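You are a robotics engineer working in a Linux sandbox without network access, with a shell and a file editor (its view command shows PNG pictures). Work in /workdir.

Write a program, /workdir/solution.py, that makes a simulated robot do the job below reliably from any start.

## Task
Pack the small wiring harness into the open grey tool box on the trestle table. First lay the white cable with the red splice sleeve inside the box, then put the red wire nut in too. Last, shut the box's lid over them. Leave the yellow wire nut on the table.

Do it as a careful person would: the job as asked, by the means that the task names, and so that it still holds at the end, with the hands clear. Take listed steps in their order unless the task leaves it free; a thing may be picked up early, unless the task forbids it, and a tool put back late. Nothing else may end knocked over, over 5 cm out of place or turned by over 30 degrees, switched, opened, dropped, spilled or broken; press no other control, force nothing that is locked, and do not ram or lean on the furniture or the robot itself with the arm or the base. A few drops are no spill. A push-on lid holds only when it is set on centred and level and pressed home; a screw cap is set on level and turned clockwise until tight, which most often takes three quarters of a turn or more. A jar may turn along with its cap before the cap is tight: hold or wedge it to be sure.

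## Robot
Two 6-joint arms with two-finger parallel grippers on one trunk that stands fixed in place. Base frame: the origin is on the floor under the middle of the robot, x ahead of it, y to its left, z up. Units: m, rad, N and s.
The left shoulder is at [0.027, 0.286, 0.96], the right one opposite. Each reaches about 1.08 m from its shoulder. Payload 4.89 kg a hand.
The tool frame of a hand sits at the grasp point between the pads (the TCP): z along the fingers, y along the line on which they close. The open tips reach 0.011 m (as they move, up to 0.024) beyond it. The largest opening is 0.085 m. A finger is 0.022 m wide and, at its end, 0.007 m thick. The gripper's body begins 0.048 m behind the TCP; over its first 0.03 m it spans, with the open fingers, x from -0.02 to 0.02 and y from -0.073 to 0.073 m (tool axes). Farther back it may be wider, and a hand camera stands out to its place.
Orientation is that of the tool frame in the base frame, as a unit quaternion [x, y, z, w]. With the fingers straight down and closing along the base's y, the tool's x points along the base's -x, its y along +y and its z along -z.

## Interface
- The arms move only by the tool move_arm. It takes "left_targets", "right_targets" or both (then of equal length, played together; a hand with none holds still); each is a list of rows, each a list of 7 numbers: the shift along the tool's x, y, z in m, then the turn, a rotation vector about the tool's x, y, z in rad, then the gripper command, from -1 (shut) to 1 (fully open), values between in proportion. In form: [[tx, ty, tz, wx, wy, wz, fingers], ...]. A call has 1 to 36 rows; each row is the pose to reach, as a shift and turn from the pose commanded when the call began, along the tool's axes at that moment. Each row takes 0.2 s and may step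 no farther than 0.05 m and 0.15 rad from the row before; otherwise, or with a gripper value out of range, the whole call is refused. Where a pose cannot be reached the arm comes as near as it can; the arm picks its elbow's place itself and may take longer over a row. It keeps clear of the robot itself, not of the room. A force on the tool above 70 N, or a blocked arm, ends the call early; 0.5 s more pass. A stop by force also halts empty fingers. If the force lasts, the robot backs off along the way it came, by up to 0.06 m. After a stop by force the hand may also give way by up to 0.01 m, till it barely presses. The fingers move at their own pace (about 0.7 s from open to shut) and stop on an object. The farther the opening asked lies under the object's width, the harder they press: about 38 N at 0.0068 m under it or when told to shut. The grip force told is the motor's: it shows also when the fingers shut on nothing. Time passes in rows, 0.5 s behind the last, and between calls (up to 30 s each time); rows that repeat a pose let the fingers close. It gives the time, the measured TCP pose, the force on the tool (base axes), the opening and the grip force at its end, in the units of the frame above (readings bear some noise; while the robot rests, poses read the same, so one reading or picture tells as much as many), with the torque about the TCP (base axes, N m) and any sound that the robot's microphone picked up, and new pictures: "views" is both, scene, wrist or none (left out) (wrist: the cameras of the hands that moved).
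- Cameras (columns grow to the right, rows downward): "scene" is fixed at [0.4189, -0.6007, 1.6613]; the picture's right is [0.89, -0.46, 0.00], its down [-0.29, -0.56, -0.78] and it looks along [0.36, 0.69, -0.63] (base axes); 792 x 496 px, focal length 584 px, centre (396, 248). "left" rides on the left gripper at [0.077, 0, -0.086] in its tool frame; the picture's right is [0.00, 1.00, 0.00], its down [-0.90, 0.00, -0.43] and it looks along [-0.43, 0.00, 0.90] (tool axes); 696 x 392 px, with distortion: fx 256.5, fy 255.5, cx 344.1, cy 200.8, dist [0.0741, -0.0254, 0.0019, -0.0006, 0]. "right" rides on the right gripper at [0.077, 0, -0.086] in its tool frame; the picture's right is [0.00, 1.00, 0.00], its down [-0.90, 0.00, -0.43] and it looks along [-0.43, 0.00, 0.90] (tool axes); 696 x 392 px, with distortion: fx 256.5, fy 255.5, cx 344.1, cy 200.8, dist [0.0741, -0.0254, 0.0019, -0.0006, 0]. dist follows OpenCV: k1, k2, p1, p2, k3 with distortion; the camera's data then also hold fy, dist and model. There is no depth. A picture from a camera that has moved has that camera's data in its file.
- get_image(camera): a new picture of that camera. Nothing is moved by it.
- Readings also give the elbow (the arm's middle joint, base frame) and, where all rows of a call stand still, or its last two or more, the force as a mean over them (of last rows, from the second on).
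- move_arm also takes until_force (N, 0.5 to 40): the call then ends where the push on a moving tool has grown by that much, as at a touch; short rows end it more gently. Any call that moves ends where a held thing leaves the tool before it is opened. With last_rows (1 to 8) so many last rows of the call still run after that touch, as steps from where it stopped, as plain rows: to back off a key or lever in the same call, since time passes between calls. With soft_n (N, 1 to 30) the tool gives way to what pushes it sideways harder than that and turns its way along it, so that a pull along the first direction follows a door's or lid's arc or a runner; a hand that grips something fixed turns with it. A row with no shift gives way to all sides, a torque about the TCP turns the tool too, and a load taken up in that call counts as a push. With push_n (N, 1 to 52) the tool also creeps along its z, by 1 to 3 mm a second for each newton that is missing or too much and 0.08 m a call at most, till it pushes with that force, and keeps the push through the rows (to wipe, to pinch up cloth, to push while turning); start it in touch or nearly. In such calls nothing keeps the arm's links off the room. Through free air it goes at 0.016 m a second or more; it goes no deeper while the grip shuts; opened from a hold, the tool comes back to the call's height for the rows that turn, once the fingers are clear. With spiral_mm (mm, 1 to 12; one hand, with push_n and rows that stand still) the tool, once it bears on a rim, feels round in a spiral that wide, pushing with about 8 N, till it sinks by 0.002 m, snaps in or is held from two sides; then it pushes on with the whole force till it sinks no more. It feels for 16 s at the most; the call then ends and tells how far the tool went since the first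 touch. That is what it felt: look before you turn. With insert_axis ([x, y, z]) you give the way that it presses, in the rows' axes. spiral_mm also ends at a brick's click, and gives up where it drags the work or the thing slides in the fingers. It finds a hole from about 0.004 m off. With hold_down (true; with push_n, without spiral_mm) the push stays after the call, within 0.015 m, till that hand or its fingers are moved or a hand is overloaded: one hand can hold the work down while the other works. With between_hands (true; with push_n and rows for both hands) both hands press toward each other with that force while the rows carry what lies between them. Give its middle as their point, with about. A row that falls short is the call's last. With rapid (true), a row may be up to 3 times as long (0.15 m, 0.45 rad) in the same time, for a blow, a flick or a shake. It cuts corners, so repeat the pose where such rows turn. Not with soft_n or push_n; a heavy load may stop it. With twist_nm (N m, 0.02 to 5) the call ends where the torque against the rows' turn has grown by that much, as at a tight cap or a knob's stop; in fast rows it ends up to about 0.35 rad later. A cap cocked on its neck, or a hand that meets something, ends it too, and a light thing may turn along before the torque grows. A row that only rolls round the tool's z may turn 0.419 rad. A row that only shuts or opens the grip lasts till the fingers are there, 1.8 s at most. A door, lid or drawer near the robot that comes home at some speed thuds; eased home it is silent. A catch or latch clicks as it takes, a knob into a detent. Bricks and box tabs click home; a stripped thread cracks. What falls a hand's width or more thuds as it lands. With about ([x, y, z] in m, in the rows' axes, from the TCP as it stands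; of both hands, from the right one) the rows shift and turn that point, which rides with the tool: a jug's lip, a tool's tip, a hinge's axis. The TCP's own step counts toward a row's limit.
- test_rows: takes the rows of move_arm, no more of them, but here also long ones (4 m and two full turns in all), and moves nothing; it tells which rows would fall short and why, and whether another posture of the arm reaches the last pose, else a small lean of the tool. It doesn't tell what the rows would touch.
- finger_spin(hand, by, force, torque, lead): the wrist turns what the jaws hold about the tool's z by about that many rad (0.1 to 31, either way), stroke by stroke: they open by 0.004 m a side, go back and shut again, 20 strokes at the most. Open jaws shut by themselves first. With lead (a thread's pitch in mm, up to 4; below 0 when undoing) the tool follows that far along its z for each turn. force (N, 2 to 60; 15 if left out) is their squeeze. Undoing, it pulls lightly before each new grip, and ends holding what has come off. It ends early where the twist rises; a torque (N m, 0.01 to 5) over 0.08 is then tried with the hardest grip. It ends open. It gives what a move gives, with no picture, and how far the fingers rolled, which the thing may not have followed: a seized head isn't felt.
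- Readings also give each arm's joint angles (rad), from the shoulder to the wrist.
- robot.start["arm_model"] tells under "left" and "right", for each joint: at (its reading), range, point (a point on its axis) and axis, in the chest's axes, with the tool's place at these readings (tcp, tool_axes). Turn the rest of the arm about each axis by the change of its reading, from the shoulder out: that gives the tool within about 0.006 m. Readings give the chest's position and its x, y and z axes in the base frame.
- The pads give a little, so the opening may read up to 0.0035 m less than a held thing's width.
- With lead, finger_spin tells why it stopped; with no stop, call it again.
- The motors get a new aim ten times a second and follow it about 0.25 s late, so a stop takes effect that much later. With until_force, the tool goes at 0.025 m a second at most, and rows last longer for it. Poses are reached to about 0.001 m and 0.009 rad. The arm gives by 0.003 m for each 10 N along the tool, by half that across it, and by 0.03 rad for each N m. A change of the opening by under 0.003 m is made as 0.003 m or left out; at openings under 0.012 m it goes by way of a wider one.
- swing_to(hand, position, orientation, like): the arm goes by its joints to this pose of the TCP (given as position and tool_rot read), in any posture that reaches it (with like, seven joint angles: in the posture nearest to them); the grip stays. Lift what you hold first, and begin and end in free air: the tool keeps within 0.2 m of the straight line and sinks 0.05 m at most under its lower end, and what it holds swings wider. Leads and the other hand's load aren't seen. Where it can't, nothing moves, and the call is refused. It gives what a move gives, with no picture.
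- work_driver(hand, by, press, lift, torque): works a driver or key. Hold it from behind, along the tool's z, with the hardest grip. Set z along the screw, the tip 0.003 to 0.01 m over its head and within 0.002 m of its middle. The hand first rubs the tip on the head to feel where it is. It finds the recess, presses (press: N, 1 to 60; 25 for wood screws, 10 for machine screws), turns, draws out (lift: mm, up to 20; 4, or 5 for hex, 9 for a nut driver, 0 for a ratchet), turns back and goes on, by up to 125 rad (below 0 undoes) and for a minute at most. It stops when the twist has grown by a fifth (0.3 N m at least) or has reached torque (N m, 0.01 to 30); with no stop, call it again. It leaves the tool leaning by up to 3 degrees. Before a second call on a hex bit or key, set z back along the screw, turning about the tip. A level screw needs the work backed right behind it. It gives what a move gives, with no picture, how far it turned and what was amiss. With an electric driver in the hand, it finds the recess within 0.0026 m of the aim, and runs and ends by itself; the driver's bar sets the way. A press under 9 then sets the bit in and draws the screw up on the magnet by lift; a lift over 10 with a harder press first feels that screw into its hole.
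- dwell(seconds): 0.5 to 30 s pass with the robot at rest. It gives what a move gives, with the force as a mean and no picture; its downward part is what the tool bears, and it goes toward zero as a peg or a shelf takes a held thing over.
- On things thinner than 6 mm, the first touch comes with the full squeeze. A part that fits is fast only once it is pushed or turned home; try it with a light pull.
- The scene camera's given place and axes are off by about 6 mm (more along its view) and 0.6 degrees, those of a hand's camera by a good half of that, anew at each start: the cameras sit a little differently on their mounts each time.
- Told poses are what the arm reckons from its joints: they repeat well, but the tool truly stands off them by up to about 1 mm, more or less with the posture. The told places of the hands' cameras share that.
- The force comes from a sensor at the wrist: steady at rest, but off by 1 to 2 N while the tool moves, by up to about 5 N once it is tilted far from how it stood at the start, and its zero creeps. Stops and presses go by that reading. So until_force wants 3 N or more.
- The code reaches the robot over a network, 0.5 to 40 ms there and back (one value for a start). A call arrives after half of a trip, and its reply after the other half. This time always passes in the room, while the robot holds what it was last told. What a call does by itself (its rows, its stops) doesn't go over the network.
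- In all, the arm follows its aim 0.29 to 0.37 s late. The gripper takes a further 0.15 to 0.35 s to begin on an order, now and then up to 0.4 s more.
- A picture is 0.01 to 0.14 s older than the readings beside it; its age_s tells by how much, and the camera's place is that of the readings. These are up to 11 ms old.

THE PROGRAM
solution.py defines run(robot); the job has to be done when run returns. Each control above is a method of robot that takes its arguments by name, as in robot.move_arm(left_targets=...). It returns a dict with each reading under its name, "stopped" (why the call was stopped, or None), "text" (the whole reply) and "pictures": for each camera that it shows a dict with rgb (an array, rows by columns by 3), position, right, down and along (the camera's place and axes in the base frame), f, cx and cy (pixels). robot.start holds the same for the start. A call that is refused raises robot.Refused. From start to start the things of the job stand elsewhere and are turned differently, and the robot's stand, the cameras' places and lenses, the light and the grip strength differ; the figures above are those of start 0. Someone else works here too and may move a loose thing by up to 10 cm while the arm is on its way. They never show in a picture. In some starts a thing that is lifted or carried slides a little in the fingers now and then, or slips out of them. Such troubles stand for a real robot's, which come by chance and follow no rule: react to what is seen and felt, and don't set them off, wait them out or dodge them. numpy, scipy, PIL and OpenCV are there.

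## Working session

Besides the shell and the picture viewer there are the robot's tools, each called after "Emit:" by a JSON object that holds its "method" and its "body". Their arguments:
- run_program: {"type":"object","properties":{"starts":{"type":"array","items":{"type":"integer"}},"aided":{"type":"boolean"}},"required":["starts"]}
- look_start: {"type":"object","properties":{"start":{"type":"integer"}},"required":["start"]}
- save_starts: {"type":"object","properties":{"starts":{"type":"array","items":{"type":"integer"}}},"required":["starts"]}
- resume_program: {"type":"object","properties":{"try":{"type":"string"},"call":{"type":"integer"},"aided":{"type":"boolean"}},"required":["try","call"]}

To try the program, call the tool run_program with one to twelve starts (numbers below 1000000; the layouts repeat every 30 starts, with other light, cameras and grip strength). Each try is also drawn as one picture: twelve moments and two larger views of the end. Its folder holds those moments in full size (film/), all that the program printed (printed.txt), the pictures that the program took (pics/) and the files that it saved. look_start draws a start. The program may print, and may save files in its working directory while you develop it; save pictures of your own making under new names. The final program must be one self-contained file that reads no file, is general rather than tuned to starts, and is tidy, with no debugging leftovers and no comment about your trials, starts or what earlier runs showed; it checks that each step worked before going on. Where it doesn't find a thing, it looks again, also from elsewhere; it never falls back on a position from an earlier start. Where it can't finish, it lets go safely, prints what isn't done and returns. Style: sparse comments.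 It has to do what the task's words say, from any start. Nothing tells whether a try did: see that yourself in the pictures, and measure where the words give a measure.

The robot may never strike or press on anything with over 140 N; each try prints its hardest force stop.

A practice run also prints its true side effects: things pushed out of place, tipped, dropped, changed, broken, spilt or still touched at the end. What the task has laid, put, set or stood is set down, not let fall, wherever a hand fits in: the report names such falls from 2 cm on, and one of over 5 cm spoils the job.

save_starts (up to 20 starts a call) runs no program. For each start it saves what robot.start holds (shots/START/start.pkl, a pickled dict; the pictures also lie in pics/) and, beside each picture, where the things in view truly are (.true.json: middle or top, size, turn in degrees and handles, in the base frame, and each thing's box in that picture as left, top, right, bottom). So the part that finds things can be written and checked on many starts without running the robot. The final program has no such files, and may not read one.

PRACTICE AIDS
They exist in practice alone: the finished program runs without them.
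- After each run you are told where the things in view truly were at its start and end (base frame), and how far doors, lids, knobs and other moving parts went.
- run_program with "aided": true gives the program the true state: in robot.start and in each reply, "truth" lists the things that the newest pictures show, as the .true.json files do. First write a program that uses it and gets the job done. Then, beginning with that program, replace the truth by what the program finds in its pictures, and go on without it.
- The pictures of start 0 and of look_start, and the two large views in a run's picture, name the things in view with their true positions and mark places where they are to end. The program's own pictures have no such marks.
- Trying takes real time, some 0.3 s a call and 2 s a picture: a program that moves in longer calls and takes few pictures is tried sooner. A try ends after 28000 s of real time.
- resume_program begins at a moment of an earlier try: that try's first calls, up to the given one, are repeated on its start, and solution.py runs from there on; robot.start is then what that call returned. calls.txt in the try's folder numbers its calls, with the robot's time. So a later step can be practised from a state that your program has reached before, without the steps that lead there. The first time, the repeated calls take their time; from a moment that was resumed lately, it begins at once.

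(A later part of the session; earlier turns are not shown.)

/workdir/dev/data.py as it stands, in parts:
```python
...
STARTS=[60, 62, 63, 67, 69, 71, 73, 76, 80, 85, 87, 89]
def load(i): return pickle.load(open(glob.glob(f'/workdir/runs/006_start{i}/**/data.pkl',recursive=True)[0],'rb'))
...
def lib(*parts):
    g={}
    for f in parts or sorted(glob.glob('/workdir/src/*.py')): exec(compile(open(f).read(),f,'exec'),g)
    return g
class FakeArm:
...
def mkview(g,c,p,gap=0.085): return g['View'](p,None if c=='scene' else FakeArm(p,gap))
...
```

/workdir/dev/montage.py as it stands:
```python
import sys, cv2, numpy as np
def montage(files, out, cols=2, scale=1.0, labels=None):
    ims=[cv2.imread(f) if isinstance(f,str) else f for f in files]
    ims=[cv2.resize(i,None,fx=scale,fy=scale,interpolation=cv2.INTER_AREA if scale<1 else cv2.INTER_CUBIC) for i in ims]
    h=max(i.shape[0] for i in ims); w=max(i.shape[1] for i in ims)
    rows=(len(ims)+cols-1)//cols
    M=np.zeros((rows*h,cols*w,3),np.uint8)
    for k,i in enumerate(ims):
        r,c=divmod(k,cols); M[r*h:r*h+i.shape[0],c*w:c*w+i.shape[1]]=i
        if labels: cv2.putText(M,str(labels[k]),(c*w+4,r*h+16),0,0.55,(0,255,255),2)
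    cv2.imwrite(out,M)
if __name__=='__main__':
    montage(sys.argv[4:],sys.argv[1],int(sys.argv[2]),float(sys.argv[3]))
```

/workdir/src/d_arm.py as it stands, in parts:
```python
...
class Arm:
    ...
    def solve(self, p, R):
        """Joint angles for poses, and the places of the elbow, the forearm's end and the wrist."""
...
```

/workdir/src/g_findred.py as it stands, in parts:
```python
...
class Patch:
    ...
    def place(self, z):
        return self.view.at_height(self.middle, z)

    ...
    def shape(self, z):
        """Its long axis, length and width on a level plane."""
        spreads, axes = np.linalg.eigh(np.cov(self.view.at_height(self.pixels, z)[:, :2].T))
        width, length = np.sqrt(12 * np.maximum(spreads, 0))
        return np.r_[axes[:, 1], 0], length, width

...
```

```bash
cd /workdir; cat > dev/t_tri.py <<'E'
from data import *
g=lib(); T=0.775
np.set_printoptions(suppress=True,precision=1,linewidth=200)
for i in STARTS:
    d=load(i); s=f'{i}'
    for name in ('wire nut','sleeved cable splice'):
        c=np.array(d['truth'][name]['centre']); P=[]
        for t,cam,p in d['pics']:
            if t==name:
                v=mkview(g,cam,p); q=min(g['patches'](v),key=lambda q:np.linalg.norm(q.place(T+0.01)-c)); P.append(q); 
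        R=FakeArm([p for t,cam,p in d['pics'] if t==name][0]).R
        M=[np.eye(3)-np.outer(q.ray,q.ray) for q in P]; X=np.linalg.solve(sum(M),sum(m@q.view.eye for m,q in zip(M,P)))
        res=max(np.linalg.norm(m@(X-q.view.eye)) for m,q in zip(M,P))
        ax=P[0].shape(T+0.01); ye=(np.degrees(np.arctan2(ax[0][1],ax[0][0]))-d['truth'][name]['yaw']+90)%180-90
        s+=f' | {name[:4]} tool err {((X-c)@R*1000)} dz {(X-c)[2]*1000:.1f} res {res*1000:.1f} yawerr {ye:.0f} l,w {ax[1]*1000:.0f},{ax[2]*1000:.0f}'
    print(s)
E
python3 dev/t_tri.py
```

```text
60 | wire tool err [1.8 0.  6.5] dz -6.1 res 0.4 yawerr 1 l,w 14,12 | slee tool err [ 3.7 -0.2 -6.6] dz 7.1 res 0.4 yawerr -0 l,w 51,18
62 | wire tool err [0.6 2.5 7.9] dz -7.6 res 0.4 yawerr -10 l,w 17,12 | slee tool err [ 2.5  2.3 -1.6] dz 2.0 res 0.5 yawerr -1 l,w 50,17
63 | wire tool err [-3.8 -1.2 11.4] dz -11.9 res 0.5 yawerr 7 l,w 13,11 | slee tool err [-1.2 -1.  -0.3] dz 0.1 res 0.8 yawerr -1 l,w 49,16
67 | wire tool err [1.6 2.8 7.8] dz -7.5 res 0.4 yawerr 5 l,w 14,11 | slee tool err [ 3.   2.  -4.3] dz 4.7 res 0.6 yawerr -0 l,w 50,16
69 | wire tool err [-0.7 -0.4 10. ] dz -9.9 res 0.3 yawerr -1 l,w 13,11 | slee tool err [ 1.9 -0.1 -1.8] dz 2.1 res 0.4 yawerr -0 l,w 50,16
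71 | wire tool err [1.6 2.9 6. ] dz -5.5 res 0.7 yawerr 8 l,w 16,12 | slee tool err [ 4.8  3.  -3.2] dz 3.9 res 0.6 yawerr 0 l,w 50,17
73 | wire tool err [ 2.7  1.3 10.9] dz -10.3 res 0.4 yawerr -6 l,w 14,11 | slee tool err [ 5.1  0.8 -2.9] dz 3.7 res 0.6 yawerr -1 l,w 50,17
76 | wire tool err [-2.3 -4.   6.2] dz -6.5 res 0.5 yawerr 5 l,w 15,12 | slee tool err [ 0.5 -3.7 -5.7] dz 5.7 res 0.6 yawerr -1 l,w 50,17
80 | wire tool err [1.2 2.1 2.8] dz -2.6 res 0.6 yawerr 4 l,w 15,12 | slee tool err [ 3.1  2.7 -6.5] dz 6.9 res 0.7 yawerr 0 l,w 50,16
85 | wire tool err [-0.6  0.6  5.1] dz -5.0 res 0.6 yawerr 1 l,w 17,13 | slee tool err [ 3.  -0.3 -3.7] dz 4.1 res 0.5 yawerr 0 l,w 51,17
87 | wire tool err [-0.6  0.8  8.5] dz -8.4 res 0.5 yawerr 5 l,w 16,11 | slee tool err [ 1.1  0.8 -3.2] dz 3.3 res 0.9 yawerr -0 l,w 50,16
89 | wire tool err [-1.8 -0.1  2.8] dz -3.2 res 0.6 yawerr 3 l,w 17,12 | slee tool err [ 1.7 -0.4 -8.3] dz 8.5 res 0.6 yawerr -1 l,w 51,16
```

```bash
cd /workdir && ls . src dev runs && cat src/a_head.py src/b_box.py src/c_view.py
```

```text
.:
dev
pics
runs
shots
solution.py
src
start0
view

dev:
base.py
collect.py
data.py
e1.py
fake.py
kin.py
montage.py
t1.py
t_box.py
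t_box2.py
t_feat.py
t_hand.py
t_red.py
t_relief.py
t_tri.py
t_wire.py
tab.py

runs:
003_start1
004_start2
005_start2
006_start60
006_start62
006_start63
006_start67
006_start69
006_start71
006_start73
006_start76
006_start80
006_start85
006_start87
006_start89

src:
a_head.py
b_box.py
c_view.py
d_arm.py
e_plan.py
f_findbox.py
g_findred.py
"""Pack the sleeved cable and the red wire nut into the tool box, then shut its lid."""
import itertools

import cv2
import numpy as np
from scipy import ndimage, optimize, spatial
from scipy.spatial.transform import Rotation

UP = np.array([0.0, 0.0, 1.0])
TABLE = 0.775
CLUTTER = 0.15  # height allowed for things on the table that have not been measured
FULL_GAP = 0.085
CAMERA = np.array([0.077, 0.0, -0.086])
CAMERA_PITCH = np.arcsin(0.43)


class Failed(Exception):
    pass


def unit(v):
    v = np.asarray(v, float)
    return v / np.maximum(np.linalg.norm(v, axis=-1, keepdims=True), 1e-12)


def dot(a, b):
    return (a * b).sum(-1)


def heading(angle):
    angle = np.asarray(angle, float)
    return np.stack([np.cos(angle), np.sin(angle), np.zeros_like(angle)], -1)


def frame(z, x):
    z, x = np.broadcast_arrays(unit(z), x)
    x = unit(x - z * dot(x, z)[..., None])
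    return np.stack([x, np.cross(z, x), z], -1)


def turn(vector):
    return Rotation.from_rotvec(vector).as_matrix()


def grid(*axes):
    return [a.ravel() for a in np.meshgrid(*axes, indexing="ij")]


def slab(points, low, high):
    """Signed distance to an axis-aligned block."""
    d = np.maximum(np.asarray(low) - points, points - np.asarray(high))
    return np.linalg.norm(np.maximum(d, 0), axis=-1) + np.minimum(d.max(-1), 0)


class Box:
    """The tool box: x along its length, y toward the hinge, z up from the table."""

    LENGTH, WIDTH, HEIGHT, FLOOR = 0.2, 0.101, 0.123, 0.006
    HINGE = np.array([0.0, 0.106, 0.124])
    LID_REACH, LID_DEPTH, OPEN = 0.208, 0.0555, np.radians(105)

    def __init__(self, x, y, yaw, lid=OPEN):
        self.pose = np.array([x, y, yaw])
        self.origin = np.array([x, y, TABLE])
        self.axes = turn([0, 0, yaw])
        self.lid = lid

    def world(self, points):
        return self.origin + np.asarray(points, float) @ self.axes.T

    def local(self, points):
        return (np.asarray(points, float) - self.origin) @ self.axes

    @staticmethod
    def lid_axes(angle):
        """Columns: along the hinge, out from the hinge, out of the lid's top."""
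        c, s = np.cos(angle), np.sin(angle)
        return np.array([[1, 0, 0], [0, -c, s], [0, s, c]])

    def on_lid(self, points, angle):
        return self.world(self.HINGE + np.asarray(points, float) @ self.lid_axes(angle).T)

    def holds(self, point):
        x, y, z = self.local(point)
        return abs(x) < self.LENGTH and abs(y) < self.WIDTH and z < self.HEIGHT

    def body_distance(self, points):
        p = self.local(points)
        outer = slab(p, [-self.LENGTH, -self.WIDTH - 0.01, -1], [self.LENGTH, self.WIDTH + 0.006, self.HEIGHT])
        inner = slab(p, [0.007 - self.LENGTH, 0.006 - self.WIDTH, -1], [self.LENGTH - 0.007, self.WIDTH - 0.006, 1])
        return np.maximum(outer, -inner)

    def lid_distance(self, points, angle):
        p = (self.local(points) - self.HINGE) @ self.lid_axes(angle)
        shell = slab(p, [-0.203, -0.003, -0.003], [0.203, self.LID_REACH + 0.003, self.LID_DEPTH])
        latches = slab(p, [-0.15, self.LID_REACH, -0.012], [0.15, self.LID_REACH + 0.012, 0.026])
        handle = slab(p, [-0.085, 0.09, 0], [0.085, 0.125, 0.088])
        return np.minimum(shell, np.minimum(latches, handle))

    def distance(self, points):
        return np.minimum(self.body_distance(points), self.lid_distance(points, self.lid))

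    def hides(self, points, eye):
        """Whether the body or the lid, taken as solid, stands between the points and an eye."""
        def crossed(a, b, low, high):
            ends = (np.array([low, high])[:, None] - a) / np.where(np.abs(b - a) < 1e-9, 1e-9, b - a)
            return np.maximum(ends.min(0).max(-1), 0) < np.minimum(ends.max(0).min(-1), 1)

        a, b, axes = self.local(points), self.local(eye), self.lid_axes(self.lid)
        x, y = self.LENGTH - 0.005, self.WIDTH - 0.005
        return crossed(a, b, [-x, -y, 0], [x, y, self.HEIGHT - 0.002]) | crossed(
            (a - self.HINGE) @ axes, (b - self.HINGE) @ axes, [-x, 0.004, 0.002], [x, self.LID_REACH - 0.005, self.LID_DEPTH - 0.005])


class View:
    """A picture without its lens distortion, with the hand that took it masked out."""

    def __init__(self, picture, arm=None):
        self.eye = np.array(picture["position"], float)
        self.axes = np.array([picture["right"], picture["down"], picture["along"]], float)
        self.K = np.array([[picture["f"], 0, picture["cx"]], [0, picture.get("fy", picture["f"]), picture["cy"]], [0, 0, 1]])
        self.rgb = np.asarray(picture["rgb"], np.float32)
        self.height, self.width = self.rgb.shape[:2]
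        clear = np.ones((self.height, self.width), np.uint8)
        if "dist" in picture:
            maps = cv2.initUndistortRectifyMap(self.K, np.array(picture["dist"], float), None, self.K,
                                               (self.width, self.height), cv2.CV_32FC1)
            self.rgb = np.clip(cv2.remap(self.rgb, *maps, cv2.INTER_CUBIC, borderMode=cv2.BORDER_REPLICATE), 0, 255)
            clear = cv2.remap(clear, *maps, cv2.INTER_NEAREST)
        if arm:
            self.hide_hand(clear, arm)
        self.clear = cv2.erode(clear, np.ones((7, 7), np.uint8), borderValue=0) > 0
        self.log = np.log(blur(self.rgb, 0.7) + 6)
        self.tensors = {}

    def hide_hand(self, clear, arm):
        tip, half = tip_reach(arm.gap), arm.gap / 2
        for s in (-1, 1):
            finger = ((-0.016, 0.016), (s * (half - 0.005), s * (half + 0.014)), (tip + 0.005, tip - 0.04))
            links = ((-0.022, 0.022), (s * max(0, half - 0.014), s * 0.078), (tip - 0.034, -0.07))
            for block in (finger, links, ((-0.025, 0.025), (0, s * 0.04), (-0.055, -0.07))):
                corners = arm.p + np.array(list(itertools.product(*block))) @ arm.R.T
                local = (corners - self.eye) @ self.axes.T
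                local[:, 2] = np.maximum(local[:, 2], 0.004)
                pixels = (local / local[:, 2:]) @ self.K[:2].T
                cv2.fillConvexPoly(clear, cv2.convexHull(pixels.astype(np.int32)), 0)

    def project(self, points):
        local = (np.asarray(points) - self.eye) @ (self.K @ self.axes).T
        return np.where(local[..., 2:] > 0.02, local[..., :2] / np.maximum(local[..., 2:], 0.02), -1e4)

    def ray(self, pixels):
        pixels = np.asarray(pixels, float)
        return unit(np.concatenate([pixels, np.ones_like(pixels[..., :1])], -1) @ np.linalg.inv(self.K @ self.axes).T)

    def at_height(self, pixels, z):
        ray = self.ray(pixels)
        return self.eye + ray * ((z - self.eye[2]) / np.minimum(ray[..., 2], -1e-3))[..., None]

    def scale(self, point):
        """Metres per pixel at a point."""
        return float((point - self.eye) @ self.axes[2]) / self.K[0, 0]

    def index(self, pixels):
        """Rows and columns for pixels; those outside fall on the masked border."""
        return (np.clip(pixels[..., 1] + 0.5, 0, self.height - 1).astype(int),
                np.clip(pixels[..., 0] + 0.5, 0, self.width - 1).astype(int))

    def sees(self, points):
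        return self.clear[self.index(self.project(points))]

    def edges(self, sigma):
        """Products of the picture's relative gradients (xx, xy, yy) at a scale."""
        if sigma not in self.tensors:
            image = np.log(blur(self.rgb, sigma) + 15)
            dx, dy = (cv2.Sobel(image, cv2.CV_32F, *d, scale=sigma / 8) for d in ((1, 0), (0, 1)))
            self.tensors[sigma] = np.dstack([(dx * dx).mean(-1), (dx * dy).mean(-1), (dy * dy).mean(-1)])
        return self.tensors[sigma]

    def colours(self, points):
        return self.log[self.index(self.project(points))]

    def plane(self, origin, right, down):
        """The homography from a grid in space to the picture."""
        return self.K @ self.axes @ np.stack([right, down, origin - self.eye], 1)


def warp(image, homography, size):
    return cv2.warpPerspective(image, homography, size, flags=cv2.INTER_LINEAR | cv2.WARP_INVERSE_MAP)


def blur(image, sigma):
    return cv2.GaussianBlur(image, (0, 0), sigma)


def relief(views, centre, radius=0.17, cell=0.0012):
    """Points on the edges of what stands around a place, by plane-sweep stereo."""
    count = int(2 * radius / cell)
    size, eye = (count, count), views[0].eye
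    corner = np.array([centre[0] - radius, centre[1] - radius, TABLE])
    heights = np.arange(-0.012, CLUTTER + 0.012, 0.003)

    def sweep(view, image, height):
        share = 1 - height / (eye[2] - TABLE)
        return warp(image, view.plane(eye + (corner - eye) * share, [cell * share, 0, 0], [0, cell * share, 0]), size)

    details = []
    for view in views:
        level = np.median(sweep(view, view.rgb, 0)[sweep(view, view.clear.astype(np.float32), 0) > 0.99])
        image = np.log(blur(view.rgb, 0.8) / level + 0.3)
        details.append(np.dstack([image - blur(image, 2.5), view.clear.astype(np.float32)]))
    first = sweep(views[0], details[0], 0)
    costs = []
    for height in heights:
        others = [sweep(view, detail, height) for view, detail in zip(views[1:], details[1:])]
        errors = np.array([blur(((other - first)[..., :3] ** 2).sum(-1), 2.0) for other in others])
        seen = np.array([other[..., 3] > 0.99 for other in others])
        costs.append(np.where(seen.sum(0) >= 2, (errors * seen).sum(0) / np.maximum(seen.sum(0), 1), 1))
    costs = np.array(costs)
    best, least = costs.argmin(0), costs.min(0)
    rival = np.where(np.abs(np.arange(len(heights))[:, None, None] - best) > 4, costs, 1).min(0)
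    image = sweep(views[0], blur(views[0].rgb, 1.0), 0)
    slopes = [cv2.Sobel(image * 16, cv2.CV_32F, *d).astype(np.int16) for d in ((1, 0), (0, 1))]
    edges = cv2.Canny(*slopes, 40, 80, L2gradient=True) > 0
    sure = edges & (first[..., 3] > 0.99) & (rival > 1.4 * least + 1e-5) & (best > 0) & (best < len(heights) - 1)
    rows, columns = np.nonzero(sure)
    share = 1 - heights[best[sure]] / (eye[2] - TABLE)
    points = eye + (corner + cell * np.stack([columns, rows, 0 * rows], 1) - eye) * share[:, None]
    tree = spatial.cKDTree(points)
    return points[tree.query_ball_point(points, 0.006, return_length=True) >= 6]
```

```bash
cd /workdir && cat src/d_arm.py src/e_plan.py
```

```text
def tip_reach(gap):
    """How far the finger tips stand beyond the TCP."""
    return 0.011 + 0.013 * np.sqrt(max(0.0, 1 - (gap / FULL_GAP) ** 2))


def hand_balls(gap):
    """Balls (x, y, z, radius) in the tool frame that cover the hand; the fingers come first."""
    tip, half = tip_reach(gap), gap / 2
    balls = []
    for s in (-1, 1):
        for x in (-0.007, 0.007):
            balls += [(x, s * (half + 0.0035), tip - 0.0045, 0.0045), (x, s * (half + 0.0035), tip - 0.013, 0.0045),
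                      (x * 0.7, s * (half + 0.007), tip - 0.024, 0.007), (x * 0.7, s * (half + 0.008), tip - 0.036, 0.008)]
        balls += [(0, s * (half + 0.012), tip - 0.048, 0.015)]
    for s in (-1, 1):
        balls += [(0, s * (0.034 + 0.55 * half), tip - 0.066, 0.017), (0, s * (0.046 + 0.2 * half), -0.076, 0.021),
                  (0, s * (0.5 * half + 0.008), tip - 0.072, 0.021), (0, s * 0.034, -0.088, 0.022)]
    balls += [(0, 0, -0.1, 0.04), (0, 0, -0.125, 0.044), (-0.042, 0, -0.11, 0.031)]
    balls += [(0.083, 0, -0.097, 0.028), (0.055, 0, -0.12, 0.018)]
    balls += [(0, 0, z, 0.046) for z in (-0.16, -0.195, -0.23, -0.262)]
    return np.array(balls)


FINGER_BALLS = 18


class Arm:
    """One arm: its kinematics, and its moves along paths of poses."""

    def __init__(self, robot, name, sounds):
        self.robot, self.name, self.sounds = robot, name, sounds
        model, chest = robot.start["arm_model"][name], np.array(robot.start["chest position"])
        points, axes = np.array(model["point"]) + chest, np.array(model["axis"])
        self.side = 1.0 if name == "left" else -1.0
        self.base = np.array([points[0, 0], points[0, 1], points[1, 2]])
        self.upper = np.linalg.norm(np.cross(points[3] - points[1], axes[1]))
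        self.fore = np.linalg.norm(np.cross(points[4] - points[3], axes[1]))
        self.offset = abs((points[5] - points[0]) @ axes[1])
        self.link = abs((points[6] - points[5]) @ axes[5])
        self.length = abs((model["tcp"] + chest - points[5]) @ axes[6])
        self.limits = np.delete(np.array(model["range"]), 2, 0)
        self.opening = FULL_GAP
        self.read(robot.start)

    def read(self, reply):
        self.p = np.array(reply[self.name + "_position"])
        self.R = Rotation.from_quat(reply[self.name + "_tool_rot"]).as_matrix()
        self.force = np.array(reply[self.name + "_wrist_force"])
        self.gap = reply[self.name + "_finger_gap"]
        self.sounds += [line for line in reply["text"].splitlines() if line.startswith("heard")]

    def wrist(self, p, z):
        """The wrist's centre, the arm's bearing, the elbow's axis and the fifth joint's axis."""
        centre = p - self.length * z
        d = centre - self.base
        aside = np.arcsin(np.minimum(self.offset / np.hypot(d[..., 0], d[..., 1]), 1))
        bearing = np.arctan2(d[..., 1], d[..., 0]) + self.side * aside
        across = heading(bearing + np.pi / 2)
        return centre, bearing, across, unit(np.cross(z, across))

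    def solve(self, p, R):
        """Joint angles for poses, and the places of the elbow, the forearm's end and the wrist."""
        z, y = R[..., 2], R[..., 1]
        centre, bearing, across, fifth = self.wrist(p, z)
        ahead, knee = heading(bearing), centre - self.link * fifth
        r, h = dot(knee - self.base, ahead), knee[..., 2] - self.base[2]
        cosine = (r * r + h * h - self.upper ** 2 - self.fore ** 2) / (2 * self.upper * self.fore)
        bend = np.arccos(np.clip(cosine, -1, 1))
        lift = np.arctan2(r, h) - np.arctan2(self.fore * np.sin(bend), self.upper + self.fore * np.cos(bend))
        pitch = (np.arctan2(fifth[..., 2], dot(fifth, ahead)) + lift + bend + 1.4) % (2 * np.pi) - 1.4
        swing = np.arccos(np.clip(-self.side * dot(z, across), -1, 1))
        zero = np.cross(fifth, z)
        roll = self.side * np.arctan2(-dot(np.cross(zero, y), z), dot(zero, y))
        joints = np.stack([-self.side * bearing, lift, bend, pitch, swing, roll], -1)
        elbow = self.base + self.upper * (np.sin(lift)[..., None] * ahead + np.cos(lift)[..., None] * UP)
        return joints, (elbow, knee + self.side * self.offset * across, knee, centre)

    def reaches(self, p, R):
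        joints = self.solve(p, R)[0]
        inside = (joints > self.limits[:, 0] + 0.06) & (joints < self.limits[:, 1] - 0.06)
        return inside.all(-1) & (joints[..., 2] > 0.25) & (np.sin(joints[..., 4]) > 0.35)

    def balls(self, p, R, hand):
        """Centres and radii of balls that cover the hand, the wrist and the forearm."""
        elbow, end, knee, centre = self.solve(p, R)[1]
        links = [(elbow, end, np.linspace(0, 1, 10), 0.05), (end, knee, (-0.15, 0.3, 0.7, 1.15), 0.05),
                 (knee, centre, (-0.2, 0.5), 0.05)]
        centres = [a + t * (b - a) for a, b, shares, _ in links for t in shares]
        radii = [radius for _, _, shares, radius in links for _ in shares]
        held = p[..., None, :] + hand[:, :3] @ np.swapaxes(R, -1, -2)
        return np.concatenate([held, np.stack(centres, -2)], -2), np.r_[hand[:, 3], radii]

    def between(self, start, end, shares):
        """Poses on a straight line; the last joint turns evenly, so it never passes its stop."""
        (p0, R0), (p1, R1), t = start, end, np.asarray(shares)[:, None]
        p, z = p0 + t * (p1 - p0), unit(R0[:, 2] + t * (R1[:, 2] - R0[:, 2]))
        roll0, roll1 = self.solve(p0, R0)[0][5], self.solve(p1, R1)[0][5]
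        roll = self.side * (roll0 + t * (roll1 - roll0))
        zero = np.cross(self.wrist(p, z)[3], z)
        y = zero * np.cos(roll) - np.cross(z, zero) * np.sin(roll)
        return p, np.stack([np.cross(y, z), y, z], -1)

    def trace(self, poses, step, ease=False):
        """Poses along a path, at most `step` metres and three times as many radians apart."""
        places, turns = [], []
        for start, end in zip(poses, poses[1:]):
            R = self.between(start, end, np.linspace(0, 1, 9))[1]
            angle = 8 * Rotation.from_matrix(np.swapaxes(R[:-1], 1, 2) @ R[1:]).magnitude().max()
            count = int(max(np.linalg.norm(end[0] - start[0]), angle / 3) / step) + 1
            steps = np.r_[0.2, 0.6, np.ones(count - 1), 0.6, 0.2] if ease and count > 1 else np.ones(count)
            p, R = self.between(start, end, np.cumsum(steps) / steps.sum())
            places.append(p)
            turns.append(R)
        return np.concatenate(places), np.concatenate(turns)

    def send(self, rows, **options):
        fingers = 2 * self.opening / FULL_GAP - 1
        rows = [[*map(float, row), float(fingers)] for row in rows]
        reply = self.robot.move_arm(**{self.name + "_targets": rows}, views="none", **options)
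        self.read(reply)
        return reply["stopped"]

    def move(self, *poses, step=0.04, ease=True, **options):
        """Follow the poses from where the hand is; returns why it stopped short, if it did."""
        places, turns = self.trace([(self.p, self.R), *poses], step, ease)
        for part in np.array_split(np.arange(len(places)), (len(places) + 35) // 36):
            shifts = (places[part] - self.p) @ self.R
            rolls = Rotation.from_matrix(self.R.T @ turns[part]).as_rotvec()
            stopped = self.send(np.hstack([shifts, rolls]), **options)
            if stopped:
                return stopped
        return None

    def shift(self, vector, **options):
        return self.move((self.p + vector, self.R), **options)

    def grip(self, opening):
        self.opening = opening
        return self.send(np.zeros((5, 6)))


class Planner:
    """Knows what stands where, and finds poses and paths that keep clear of it."""

    def __init__(self):
        self.box = None
        self.random = np.random.default_rng(0)

    def clearance(self, arm, p, R, hand, floor=CLUTTER):
        """Least distance from the arm to the box and to a level above the table; -1 out of reach."""
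        centres, radii = arm.balls(p, R, hand)
        room = centres[..., 2] - TABLE - floor
        if self.box:
            over = (np.abs(self.box.local(centres)[..., :2]) < [Box.LENGTH, Box.WIDTH]).all(-1)
            room = np.minimum(np.where(over, 1, room), self.box.distance(centres))
        return np.where(arm.reaches(p, R), (room - radii).min(-1), -1)

    def route(self, arm, goal, hand, floor=CLUTTER, margin=0.02):
        """The shortest clear path to a pose that is found by way of up to two other poses."""
        start = (arm.p, arm.R)
        ends = [float(self.clearance(arm, *pose, hand, floor)) for pose in (start, goal)]

        def clear(poses):
            p, R = arm.trace(poses, 0.012)
            near = [room + 0.2 * np.linalg.norm(p - pose[0], axis=1) - 0.003 for room, pose in zip(ends, (start, goal))]
            return (self.clearance(arm, p, R, hand, floor) > np.clip(np.minimum(*near), -0.5, margin)).all()

        def length(poses):
            places = np.array([pose[0] for pose in poses])
            return np.linalg.norm(np.diff(places, axis=0) * [1, 1, 2], axis=1).sum()

        if clear([start, goal]):
            return [goal]
        for count, spread in ((1, 0.08), (2, 0.1), (2, 0.2), (3, 0.25)):
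            paths = []
            for _ in range(250):
                p, R = arm.between(start, goal, np.sort(np.clip(self.random.uniform(-0.3, 1.3, count), 0, 1)))
                offsets = self.random.normal(0, spread, (count, 3)) * [1, 1, 0.6]
                offsets[:, 2] = np.abs(offsets[:, 2])
                paths.append([start, *zip(p + offsets, R), goal])
            for path in sorted(paths, key=length):
                p, R = (np.array(part) for part in zip(*path[1:-1]))
                if (self.clearance(arm, p, R, hand, floor) > margin).all() and clear(path):
                    return path[1:]
        return None

    def viewpoints(self, arm, target, hand):
        """Poses from which the hand's camera looks down on a target, the best first."""
        height, slant, bearing, roll, raised = grid(
            (0.31, 0.35, 0.41), np.radians([0, 10, 20, 30, 42]), np.radians(np.arange(0, 360, 45)),
            np.radians(np.arange(0, 360, 20)), np.radians([4, 16]))
        eye = np.array([target[0], target[1], TABLE]) + height[:, None] * (UP + np.tan(slant)[:, None] * heading(bearing))
        R = frame(target - eye, heading(roll)) @ turn(np.outer(CAMERA_PITCH - raised, [0, 1, 0]))
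        p = eye - R @ CAMERA
        fit = np.ones(len(p), bool)
        for shift in ([0.04, 0, 0], [-0.04, 0, 0], [0, 0.04, 0], [0, -0.04, 0]):
            keep = np.flatnonzero(fit)
            fit[keep] = self.clearance(arm, p[keep] + shift, R[keep], hand) > 0.02
        if self.box:
            sight = eye[:, None] + np.linspace(0, 0.9, 30)[:, None] * (target - eye)[:, None]
            fit &= self.box.distance(sight).min(1) > 0.004
        effort = np.abs(arm.solve(p, R)[0][:, 5] - arm.solve(arm.p, arm.R)[0][5])
        cost = 2 * slant + 4 * height + 0.06 * effort + 0.5 * np.arccos(-R[:, 2, 2])
        return [(p[i], R[i]) for i in np.argsort(cost) if fit[i]]
```

```bash
cd /workdir && cat src/f_findbox.py src/g_findred.py dev/data.py dev/fake.py dev/collect.py
```

```text
def box_outline(lid, spacing):
    """Points on the box's edges in its own frame, and the edges' directions there."""
    edges, on_lid = [], []
    for x, y, z in ((Box.LENGTH, Box.WIDTH, Box.HEIGHT), (Box.LENGTH - 0.003, Box.WIDTH - 0.003, 0.002)):
        edges += [((0.015 - x, s * y, z), (x - 0.015, s * y, z)) for s in (-1, 1)]
        edges += [((s * x, 0.015 - y, z), (s * x, y - 0.015, z)) for s in (-1, 1)]
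    for x, r, d in ((Box.LENGTH + 0.001, Box.LID_REACH, 0), (Box.LENGTH - 0.003, Box.LID_REACH - 0.003, Box.LID_DEPTH - 0.003)):
        on_lid += [((0.02 - x, r, d), (x - 0.02, r, d))]
        on_lid += [((s * x, 0.02, d), (s * x, r - 0.02, d)) for s in (-1, 1)]
    edges += list(Box.HINGE + np.array(on_lid) @ Box.lid_axes(lid).T)
    points, directions = [], []
    for a, b in np.array(edges):
        count = int(np.linalg.norm(b - a) / spacing) + 1
        points.append(np.linspace(a, b, count))
        directions.append(np.tile(unit(b - a), (count, 1)))
    return np.concatenate(points), np.concatenate(directions)


def edge_support(view, points, directions, sigma):
    """From 0 to 1: how well the picture shows an edge along each direction at each point."""
    pixels = view.project(points)
    along = unit(view.project(points + 0.002 * directions) - pixels)
    maps = pixels.reshape(-1, pixels.shape[-2], 2).astype(np.float32)
    xx, xy, yy = np.moveaxis(cv2.remap(view.edges(sigma), maps, None, cv2.INTER_LINEAR).reshape(*pixels.shape[:-1], 3), -1, 0)
    c, s = along[..., 0], along[..., 1]
    lengthwise = np.sqrt(np.maximum(c * c * xx + 2 * c * s * xy + s * s * yy, 0))
    strength = np.maximum(np.sqrt(np.maximum(xx + yy - lengthwise ** 2, 0)) - 2 * lengthwise, 0)
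    return strength / (strength + 0.04)


def box_score(views, box, poses, sigma):
    """Support for the visible edges of both the body and the lid, at several poses near the box's own."""
    points, directions = box_outline(box.lid, 0.01)
    parts = np.column_stack([points[:, 2] <= Box.HEIGHT, points[:, 2] > Box.HEIGHT])
    turns = np.swapaxes(turn(np.outer(poses[:, 2], UP)), 1, 2)
    origins = np.column_stack([poses[:, :2], np.full(len(poses), TABLE)])[:, None]
    totals, counts = np.full((len(poses), 2), 1.0), 10.0
    for view in views:
        seen = view.sees(box.world(points)) & ~box.hides(box.world(points), view.eye)
        if seen.any():
            totals += edge_support(view, origins + points[seen] @ turns, directions[seen] @ turns, sigma) @ parts[seen]
            counts = counts + parts[seen].sum(0)
    return np.sqrt((totals / counts).prod(1))


def fit_box(views, box):
    """Move the box's outline onto the edges in the pictures; returns it with its score."""
    steps = np.column_stack(grid(*[(0, -1, 1)] * 3)) * [1, 1, 5]
    for size, sigma in ((0.008, 3.0), (0.004, 2.0), (0.002, 1.0), (0.0007, 1.0)):
        for _ in range(6):
            poses = box.pose + size * steps
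            scores = box_score(views, box, poses, sigma)
            box = Box(*poses[scores.argmax()], box.lid)
            if scores.argmax() == 0:
                break
    return box, float(scores.max())


def search_box(views, lid=Box.OPEN, cell=0.01):
    """Try the outline of the rim and the lid all over the table, then fit the best places."""
    xs, ys, pad = np.arange(0, 1.6, cell), np.arange(-1.1, 1.1, cell), 32
    points, directions = box_outline(lid, 0.02)
    points, directions = points[points[:, 2] > 0.05], directions[points[:, 2] > 0.05]
    levels = np.round(points[:, 2] / 0.005).astype(int)
    level_edge = np.abs(directions[:, 2]) < 0.1
    fine = np.stack(np.meshgrid(*[np.arange(2 * len(a)) * cell / 2 + a[0] - cell / 4 for a in (xs, ys)], indexing="ij"), -1)
    maps = {}
    for level, bearing in itertools.product(set(levels[level_edge]), range(18)):
        places = np.dstack([fine, np.full(fine.shape[:2], TABLE + 0.005 * level)])
        support = 0
        for view in views:
            seen = edge_support(view, places, heading(np.radians(10 * bearing)), 2.0) * view.sees(places)
            support = support + seen.reshape(len(xs), 2, len(ys), 2).max((1, 3))
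        maps[level, bearing] = support.astype(np.float32)
    yaws = np.radians(np.arange(0, 360, 3))
    scores = np.zeros((len(yaws), len(xs) - 2 * pad, len(ys) - 2 * pad), np.float32)
    for score, yaw in zip(scores, yaws):
        axes = turn([0, 0, yaw])
        for point, direction, level in zip(points[level_edge] @ axes.T, directions[level_edge] @ axes.T, levels[level_edge]):
            i, j = np.round(point[:2] / cell).astype(int) + pad
            bearing = round(np.degrees(np.arctan2(direction[1], direction[0])) / 10) % 18
            score += maps[level, bearing][i:i + score.shape[0], j:j + score.shape[1]]
    peaks = np.argwhere(scores == ndimage.maximum_filter(scores, 5, mode=("wrap", "nearest", "nearest")))
    peaks = peaks[np.argsort(-scores[tuple(peaks.T)])[:15]]
    fits = [fit_box(views, Box(xs[i + pad], ys[j + pad], yaws[k], lid)) for k, i, j in peaks]
    return sorted(fits, key=lambda fit: -fit[1])


def redness(log):
    return log[..., 0] - log[..., 1] - 0.7 * np.abs(log[..., 1] - log[..., 2])


def yellowness(log):
    return log[..., 1] - log[..., 2] - 0.45 - np.abs(log[..., 0] - log[..., 1] - 0.25)


class Patch:
    """A connected patch of one colour in a picture."""

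    def __init__(self, view, pixels, peak):
        self.view, self.pixels, self.peak = view, pixels, peak
        self.middle = pixels.mean(0)
        self.ray = view.ray(self.middle)
        self.whole = view.clear[view.index(pixels)].all()

    def place(self, z):
        return self.view.at_height(self.middle, z)

    def area(self, z):
        """The area that it turns to the camera if it lies at this height."""
        return len(self.pixels) * self.view.scale(self.place(z)) ** 2 * (self.ray @ self.view.axes[2])

    def shape(self, z):
        """Its long axis, length and width on a level plane."""
        spreads, axes = np.linalg.eigh(np.cov(self.view.at_height(self.pixels, z)[:, :2].T))
        width, length = np.sqrt(12 * np.maximum(spreads, 0))
        return np.r_[axes[:, 1], 0], length, width

    def surround(self, z):
        """Colours just outside it."""
        reach = max(2.0, 0.004 / self.view.scale(self.place(z)))
        spokes = heading(np.linspace(0, 2 * np.pi, 24, endpoint=False))[:, :2]
        rim = self.pixels[(self.pixels @ spokes.T).argmax(0)]
        return self.view.log[self.view.index(rim + (reach + 1) * spokes)]


def patches(view, measure=redness):
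    value = measure(view.log)
    labels, _ = ndimage.label(value > 0.38, np.ones((3, 3)))
    found = []
    for number, window in enumerate(ndimage.find_objects(labels), 1):
        inside = labels[window] == number
        if inside.sum() >= 5 and value[window][inside].max() > 0.52:
            pixels = (np.argwhere(inside) + [window[0].start, window[1].start])[:, ::-1].astype(float)
            patch = Patch(view, pixels, float(value[window][inside].max()))
            if patch.ray[2] < -0.25 and view.clear[view.index(patch.middle)]:
                found.append(patch)
    return found


import pickle,glob,json,numpy as np,cv2,sys
sys.path.insert(0,'/workdir/dev')
from montage import montage
STARTS=[60, 62, 63, 67, 69, 71, 73, 76, 80, 85, 87, 89]
def load(i): return pickle.load(open(glob.glob(f'/workdir/runs/006_start{i}/**/data.pkl',recursive=True)[0],'rb'))
def truth(i):
    T={}
    for t in json.load(open(f'/workdir/shots/{i%30}/pics/000_scene.true.json'))['things']: T.setdefault(t['name'],t)
    return T
def bgr(p): return np.ascontiguousarray(p['rgb'][:,:,::-1])
def lib(*parts):
    g={}
    for f in parts or sorted(glob.glob('/workdir/src/*.py')): exec(compile(open(f).read(),f,'exec'),g)
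    return g
class FakeArm:
    def __init__(s,p,gap=0.085):
        ax=np.array([p['right'],p['down'],p['along']]); a=np.arcsin(0.43)
        Rc=np.array([[0,1,0],[-np.cos(a),0,-np.sin(a)],[-np.sin(a),0,np.cos(a)]])
        s.R=ax.T@Rc; s.p=np.array(p['position'])-s.R@[0.077,0,-0.086]; s.gap=gap
def mkview(g,c,p,gap=0.085): return g['View'](p,None if c=='scene' else FakeArm(p,gap))
def topview(g,v,centre,radius=0.17,cell=0.0008,z=0.775):
    n=int(2*radius/cell); im=g['warp'](v.rgb*(0.5+0.5*v.clear[...,None]).astype(np.float32),v.plane(np.array([centre[0]-radius,centre[1]-radius,z]),[cell,0,0],[0,cell,0]),(n,n))
    return np.ascontiguousarray(np.clip(im*110/np.median(im[im>0]),0,255).astype(np.uint8)[:,:,::-1])
def drawpts(im,P,centre,radius=0.17,cell=0.0008):
    col=cv2.applyColorMap(np.clip((P[:,2]-0.775)/0.1*255,0,255).astype(np.uint8)[:,None],cv2.COLORMAP_JET)[:,0]
    for q,c in zip(P,col): cv2.circle(im,(int((q[0]-centre[0]+radius)/cell),int((q[1]-centre[1]+radius)/cell)),1,tuple(map(int,c)),-1)
import pickle,json,numpy as np
from scipy.spatial.transform import Rotation as Ro
class Fake:
    class Refused(Exception): pass
    def __init__(s,i):
        s.start=pickle.load(open(f'shots/{i}/start.pkl','rb')); s.start['truth']=json.load(open(f'shots/{i}/pics/000_scene.true.json'))['things']
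        s.state={k:v for k,v in s.start.items()}; s.calls=0; s.rows=0
    def move_arm(s,left_targets=None,right_targets=None,**k):
        s.calls+=1
        for n,T in (('left',left_targets),('right',right_targets)):
            if T is None: continue
            T=np.array(T); s.rows+=len(T); assert len(T)<=36
            Z=np.vstack([np.zeros(7),T]); assert np.linalg.norm(np.diff(Z[:,:3],axis=0),axis=1).max()<=0.05
            r=Ro.from_rotvec(Z[:,3:6]); assert (r[:-1].inv()*r[1:]).magnitude().max()<=0.15
            R=Ro.from_quat(s.state[n+'_tool_rot']); s.state[n+'_position']=list(s.state[n+'_position']+R.apply(T[-1,:3])); s.state[n+'_tool_rot']=list((R*r[-1]).as_quat())
            s.state[n+'_finger_gap']=(T[-1,6]+1)/2*0.085
        return dict(s.state)
    def get_image(s,camera): return dict(s.state)
import pickle, time
def run(robot):
    T={}
    for t in robot.start['truth']: T.setdefault(t['name'],t)
    snd=[]
    L,Rt=Arm(robot,'left',snd),Arm(robot,'right',snd)
    P=Planner()
    data={'truth':T,'pics':[('start',c,p) for c,p in robot.start['pictures'].items()]}
    def snap(tag,c):
        r=robot.get_image(camera=c); data['pics'].append((tag,c,r['pictures'][c])); 
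        tt=[t for t in r.get('truth',[])]; data.setdefault('truths',[]).append(tt)
        return r
    for arm,y in ((L,0.22),(Rt,-0.17)):
        R=frame([-0.1,0,-1],[-1,0,0]); p=np.array([0.64,y,1.24])
        arm.move((p,R)); snap('survey',arm.name)
    snap('survey','scene')
    b=T['tool box']; P.box=Box(b['centre'][0],b['centre'][1],np.radians(b['yaw']))
    Rt.move((np.array([0.35,-0.4,1.25]),frame(-UP,[-1,0,0])))
    hand=hand_balls(FULL_GAP)
    for name in ('sleeved cable splice','wire nut'):
        t0=time.process_time()
        tg=np.array(T[name]['centre']); V=P.viewpoints(L,tg,hand)
        for v in V[:10]:
            path=P.route(L,v,hand)
            if path: break
        pass
        print(L.move(*path),(L.p-v[0]).round(4)); snap(name,'left')
        for s in ([0.04, 0, 0], [0, 0.04, 0], [-0.04, 0, 0], [0, -0.04, 0]):
            L.move((v[0]+s,v[1])); r=snap(name,'left')
    L.move(*P.route(L,(np.array([0.35,0.4,1.3]),frame(-UP,[-1,0,0])),hand))
    pickle.dump(data,open('data.pkl','wb'))
```

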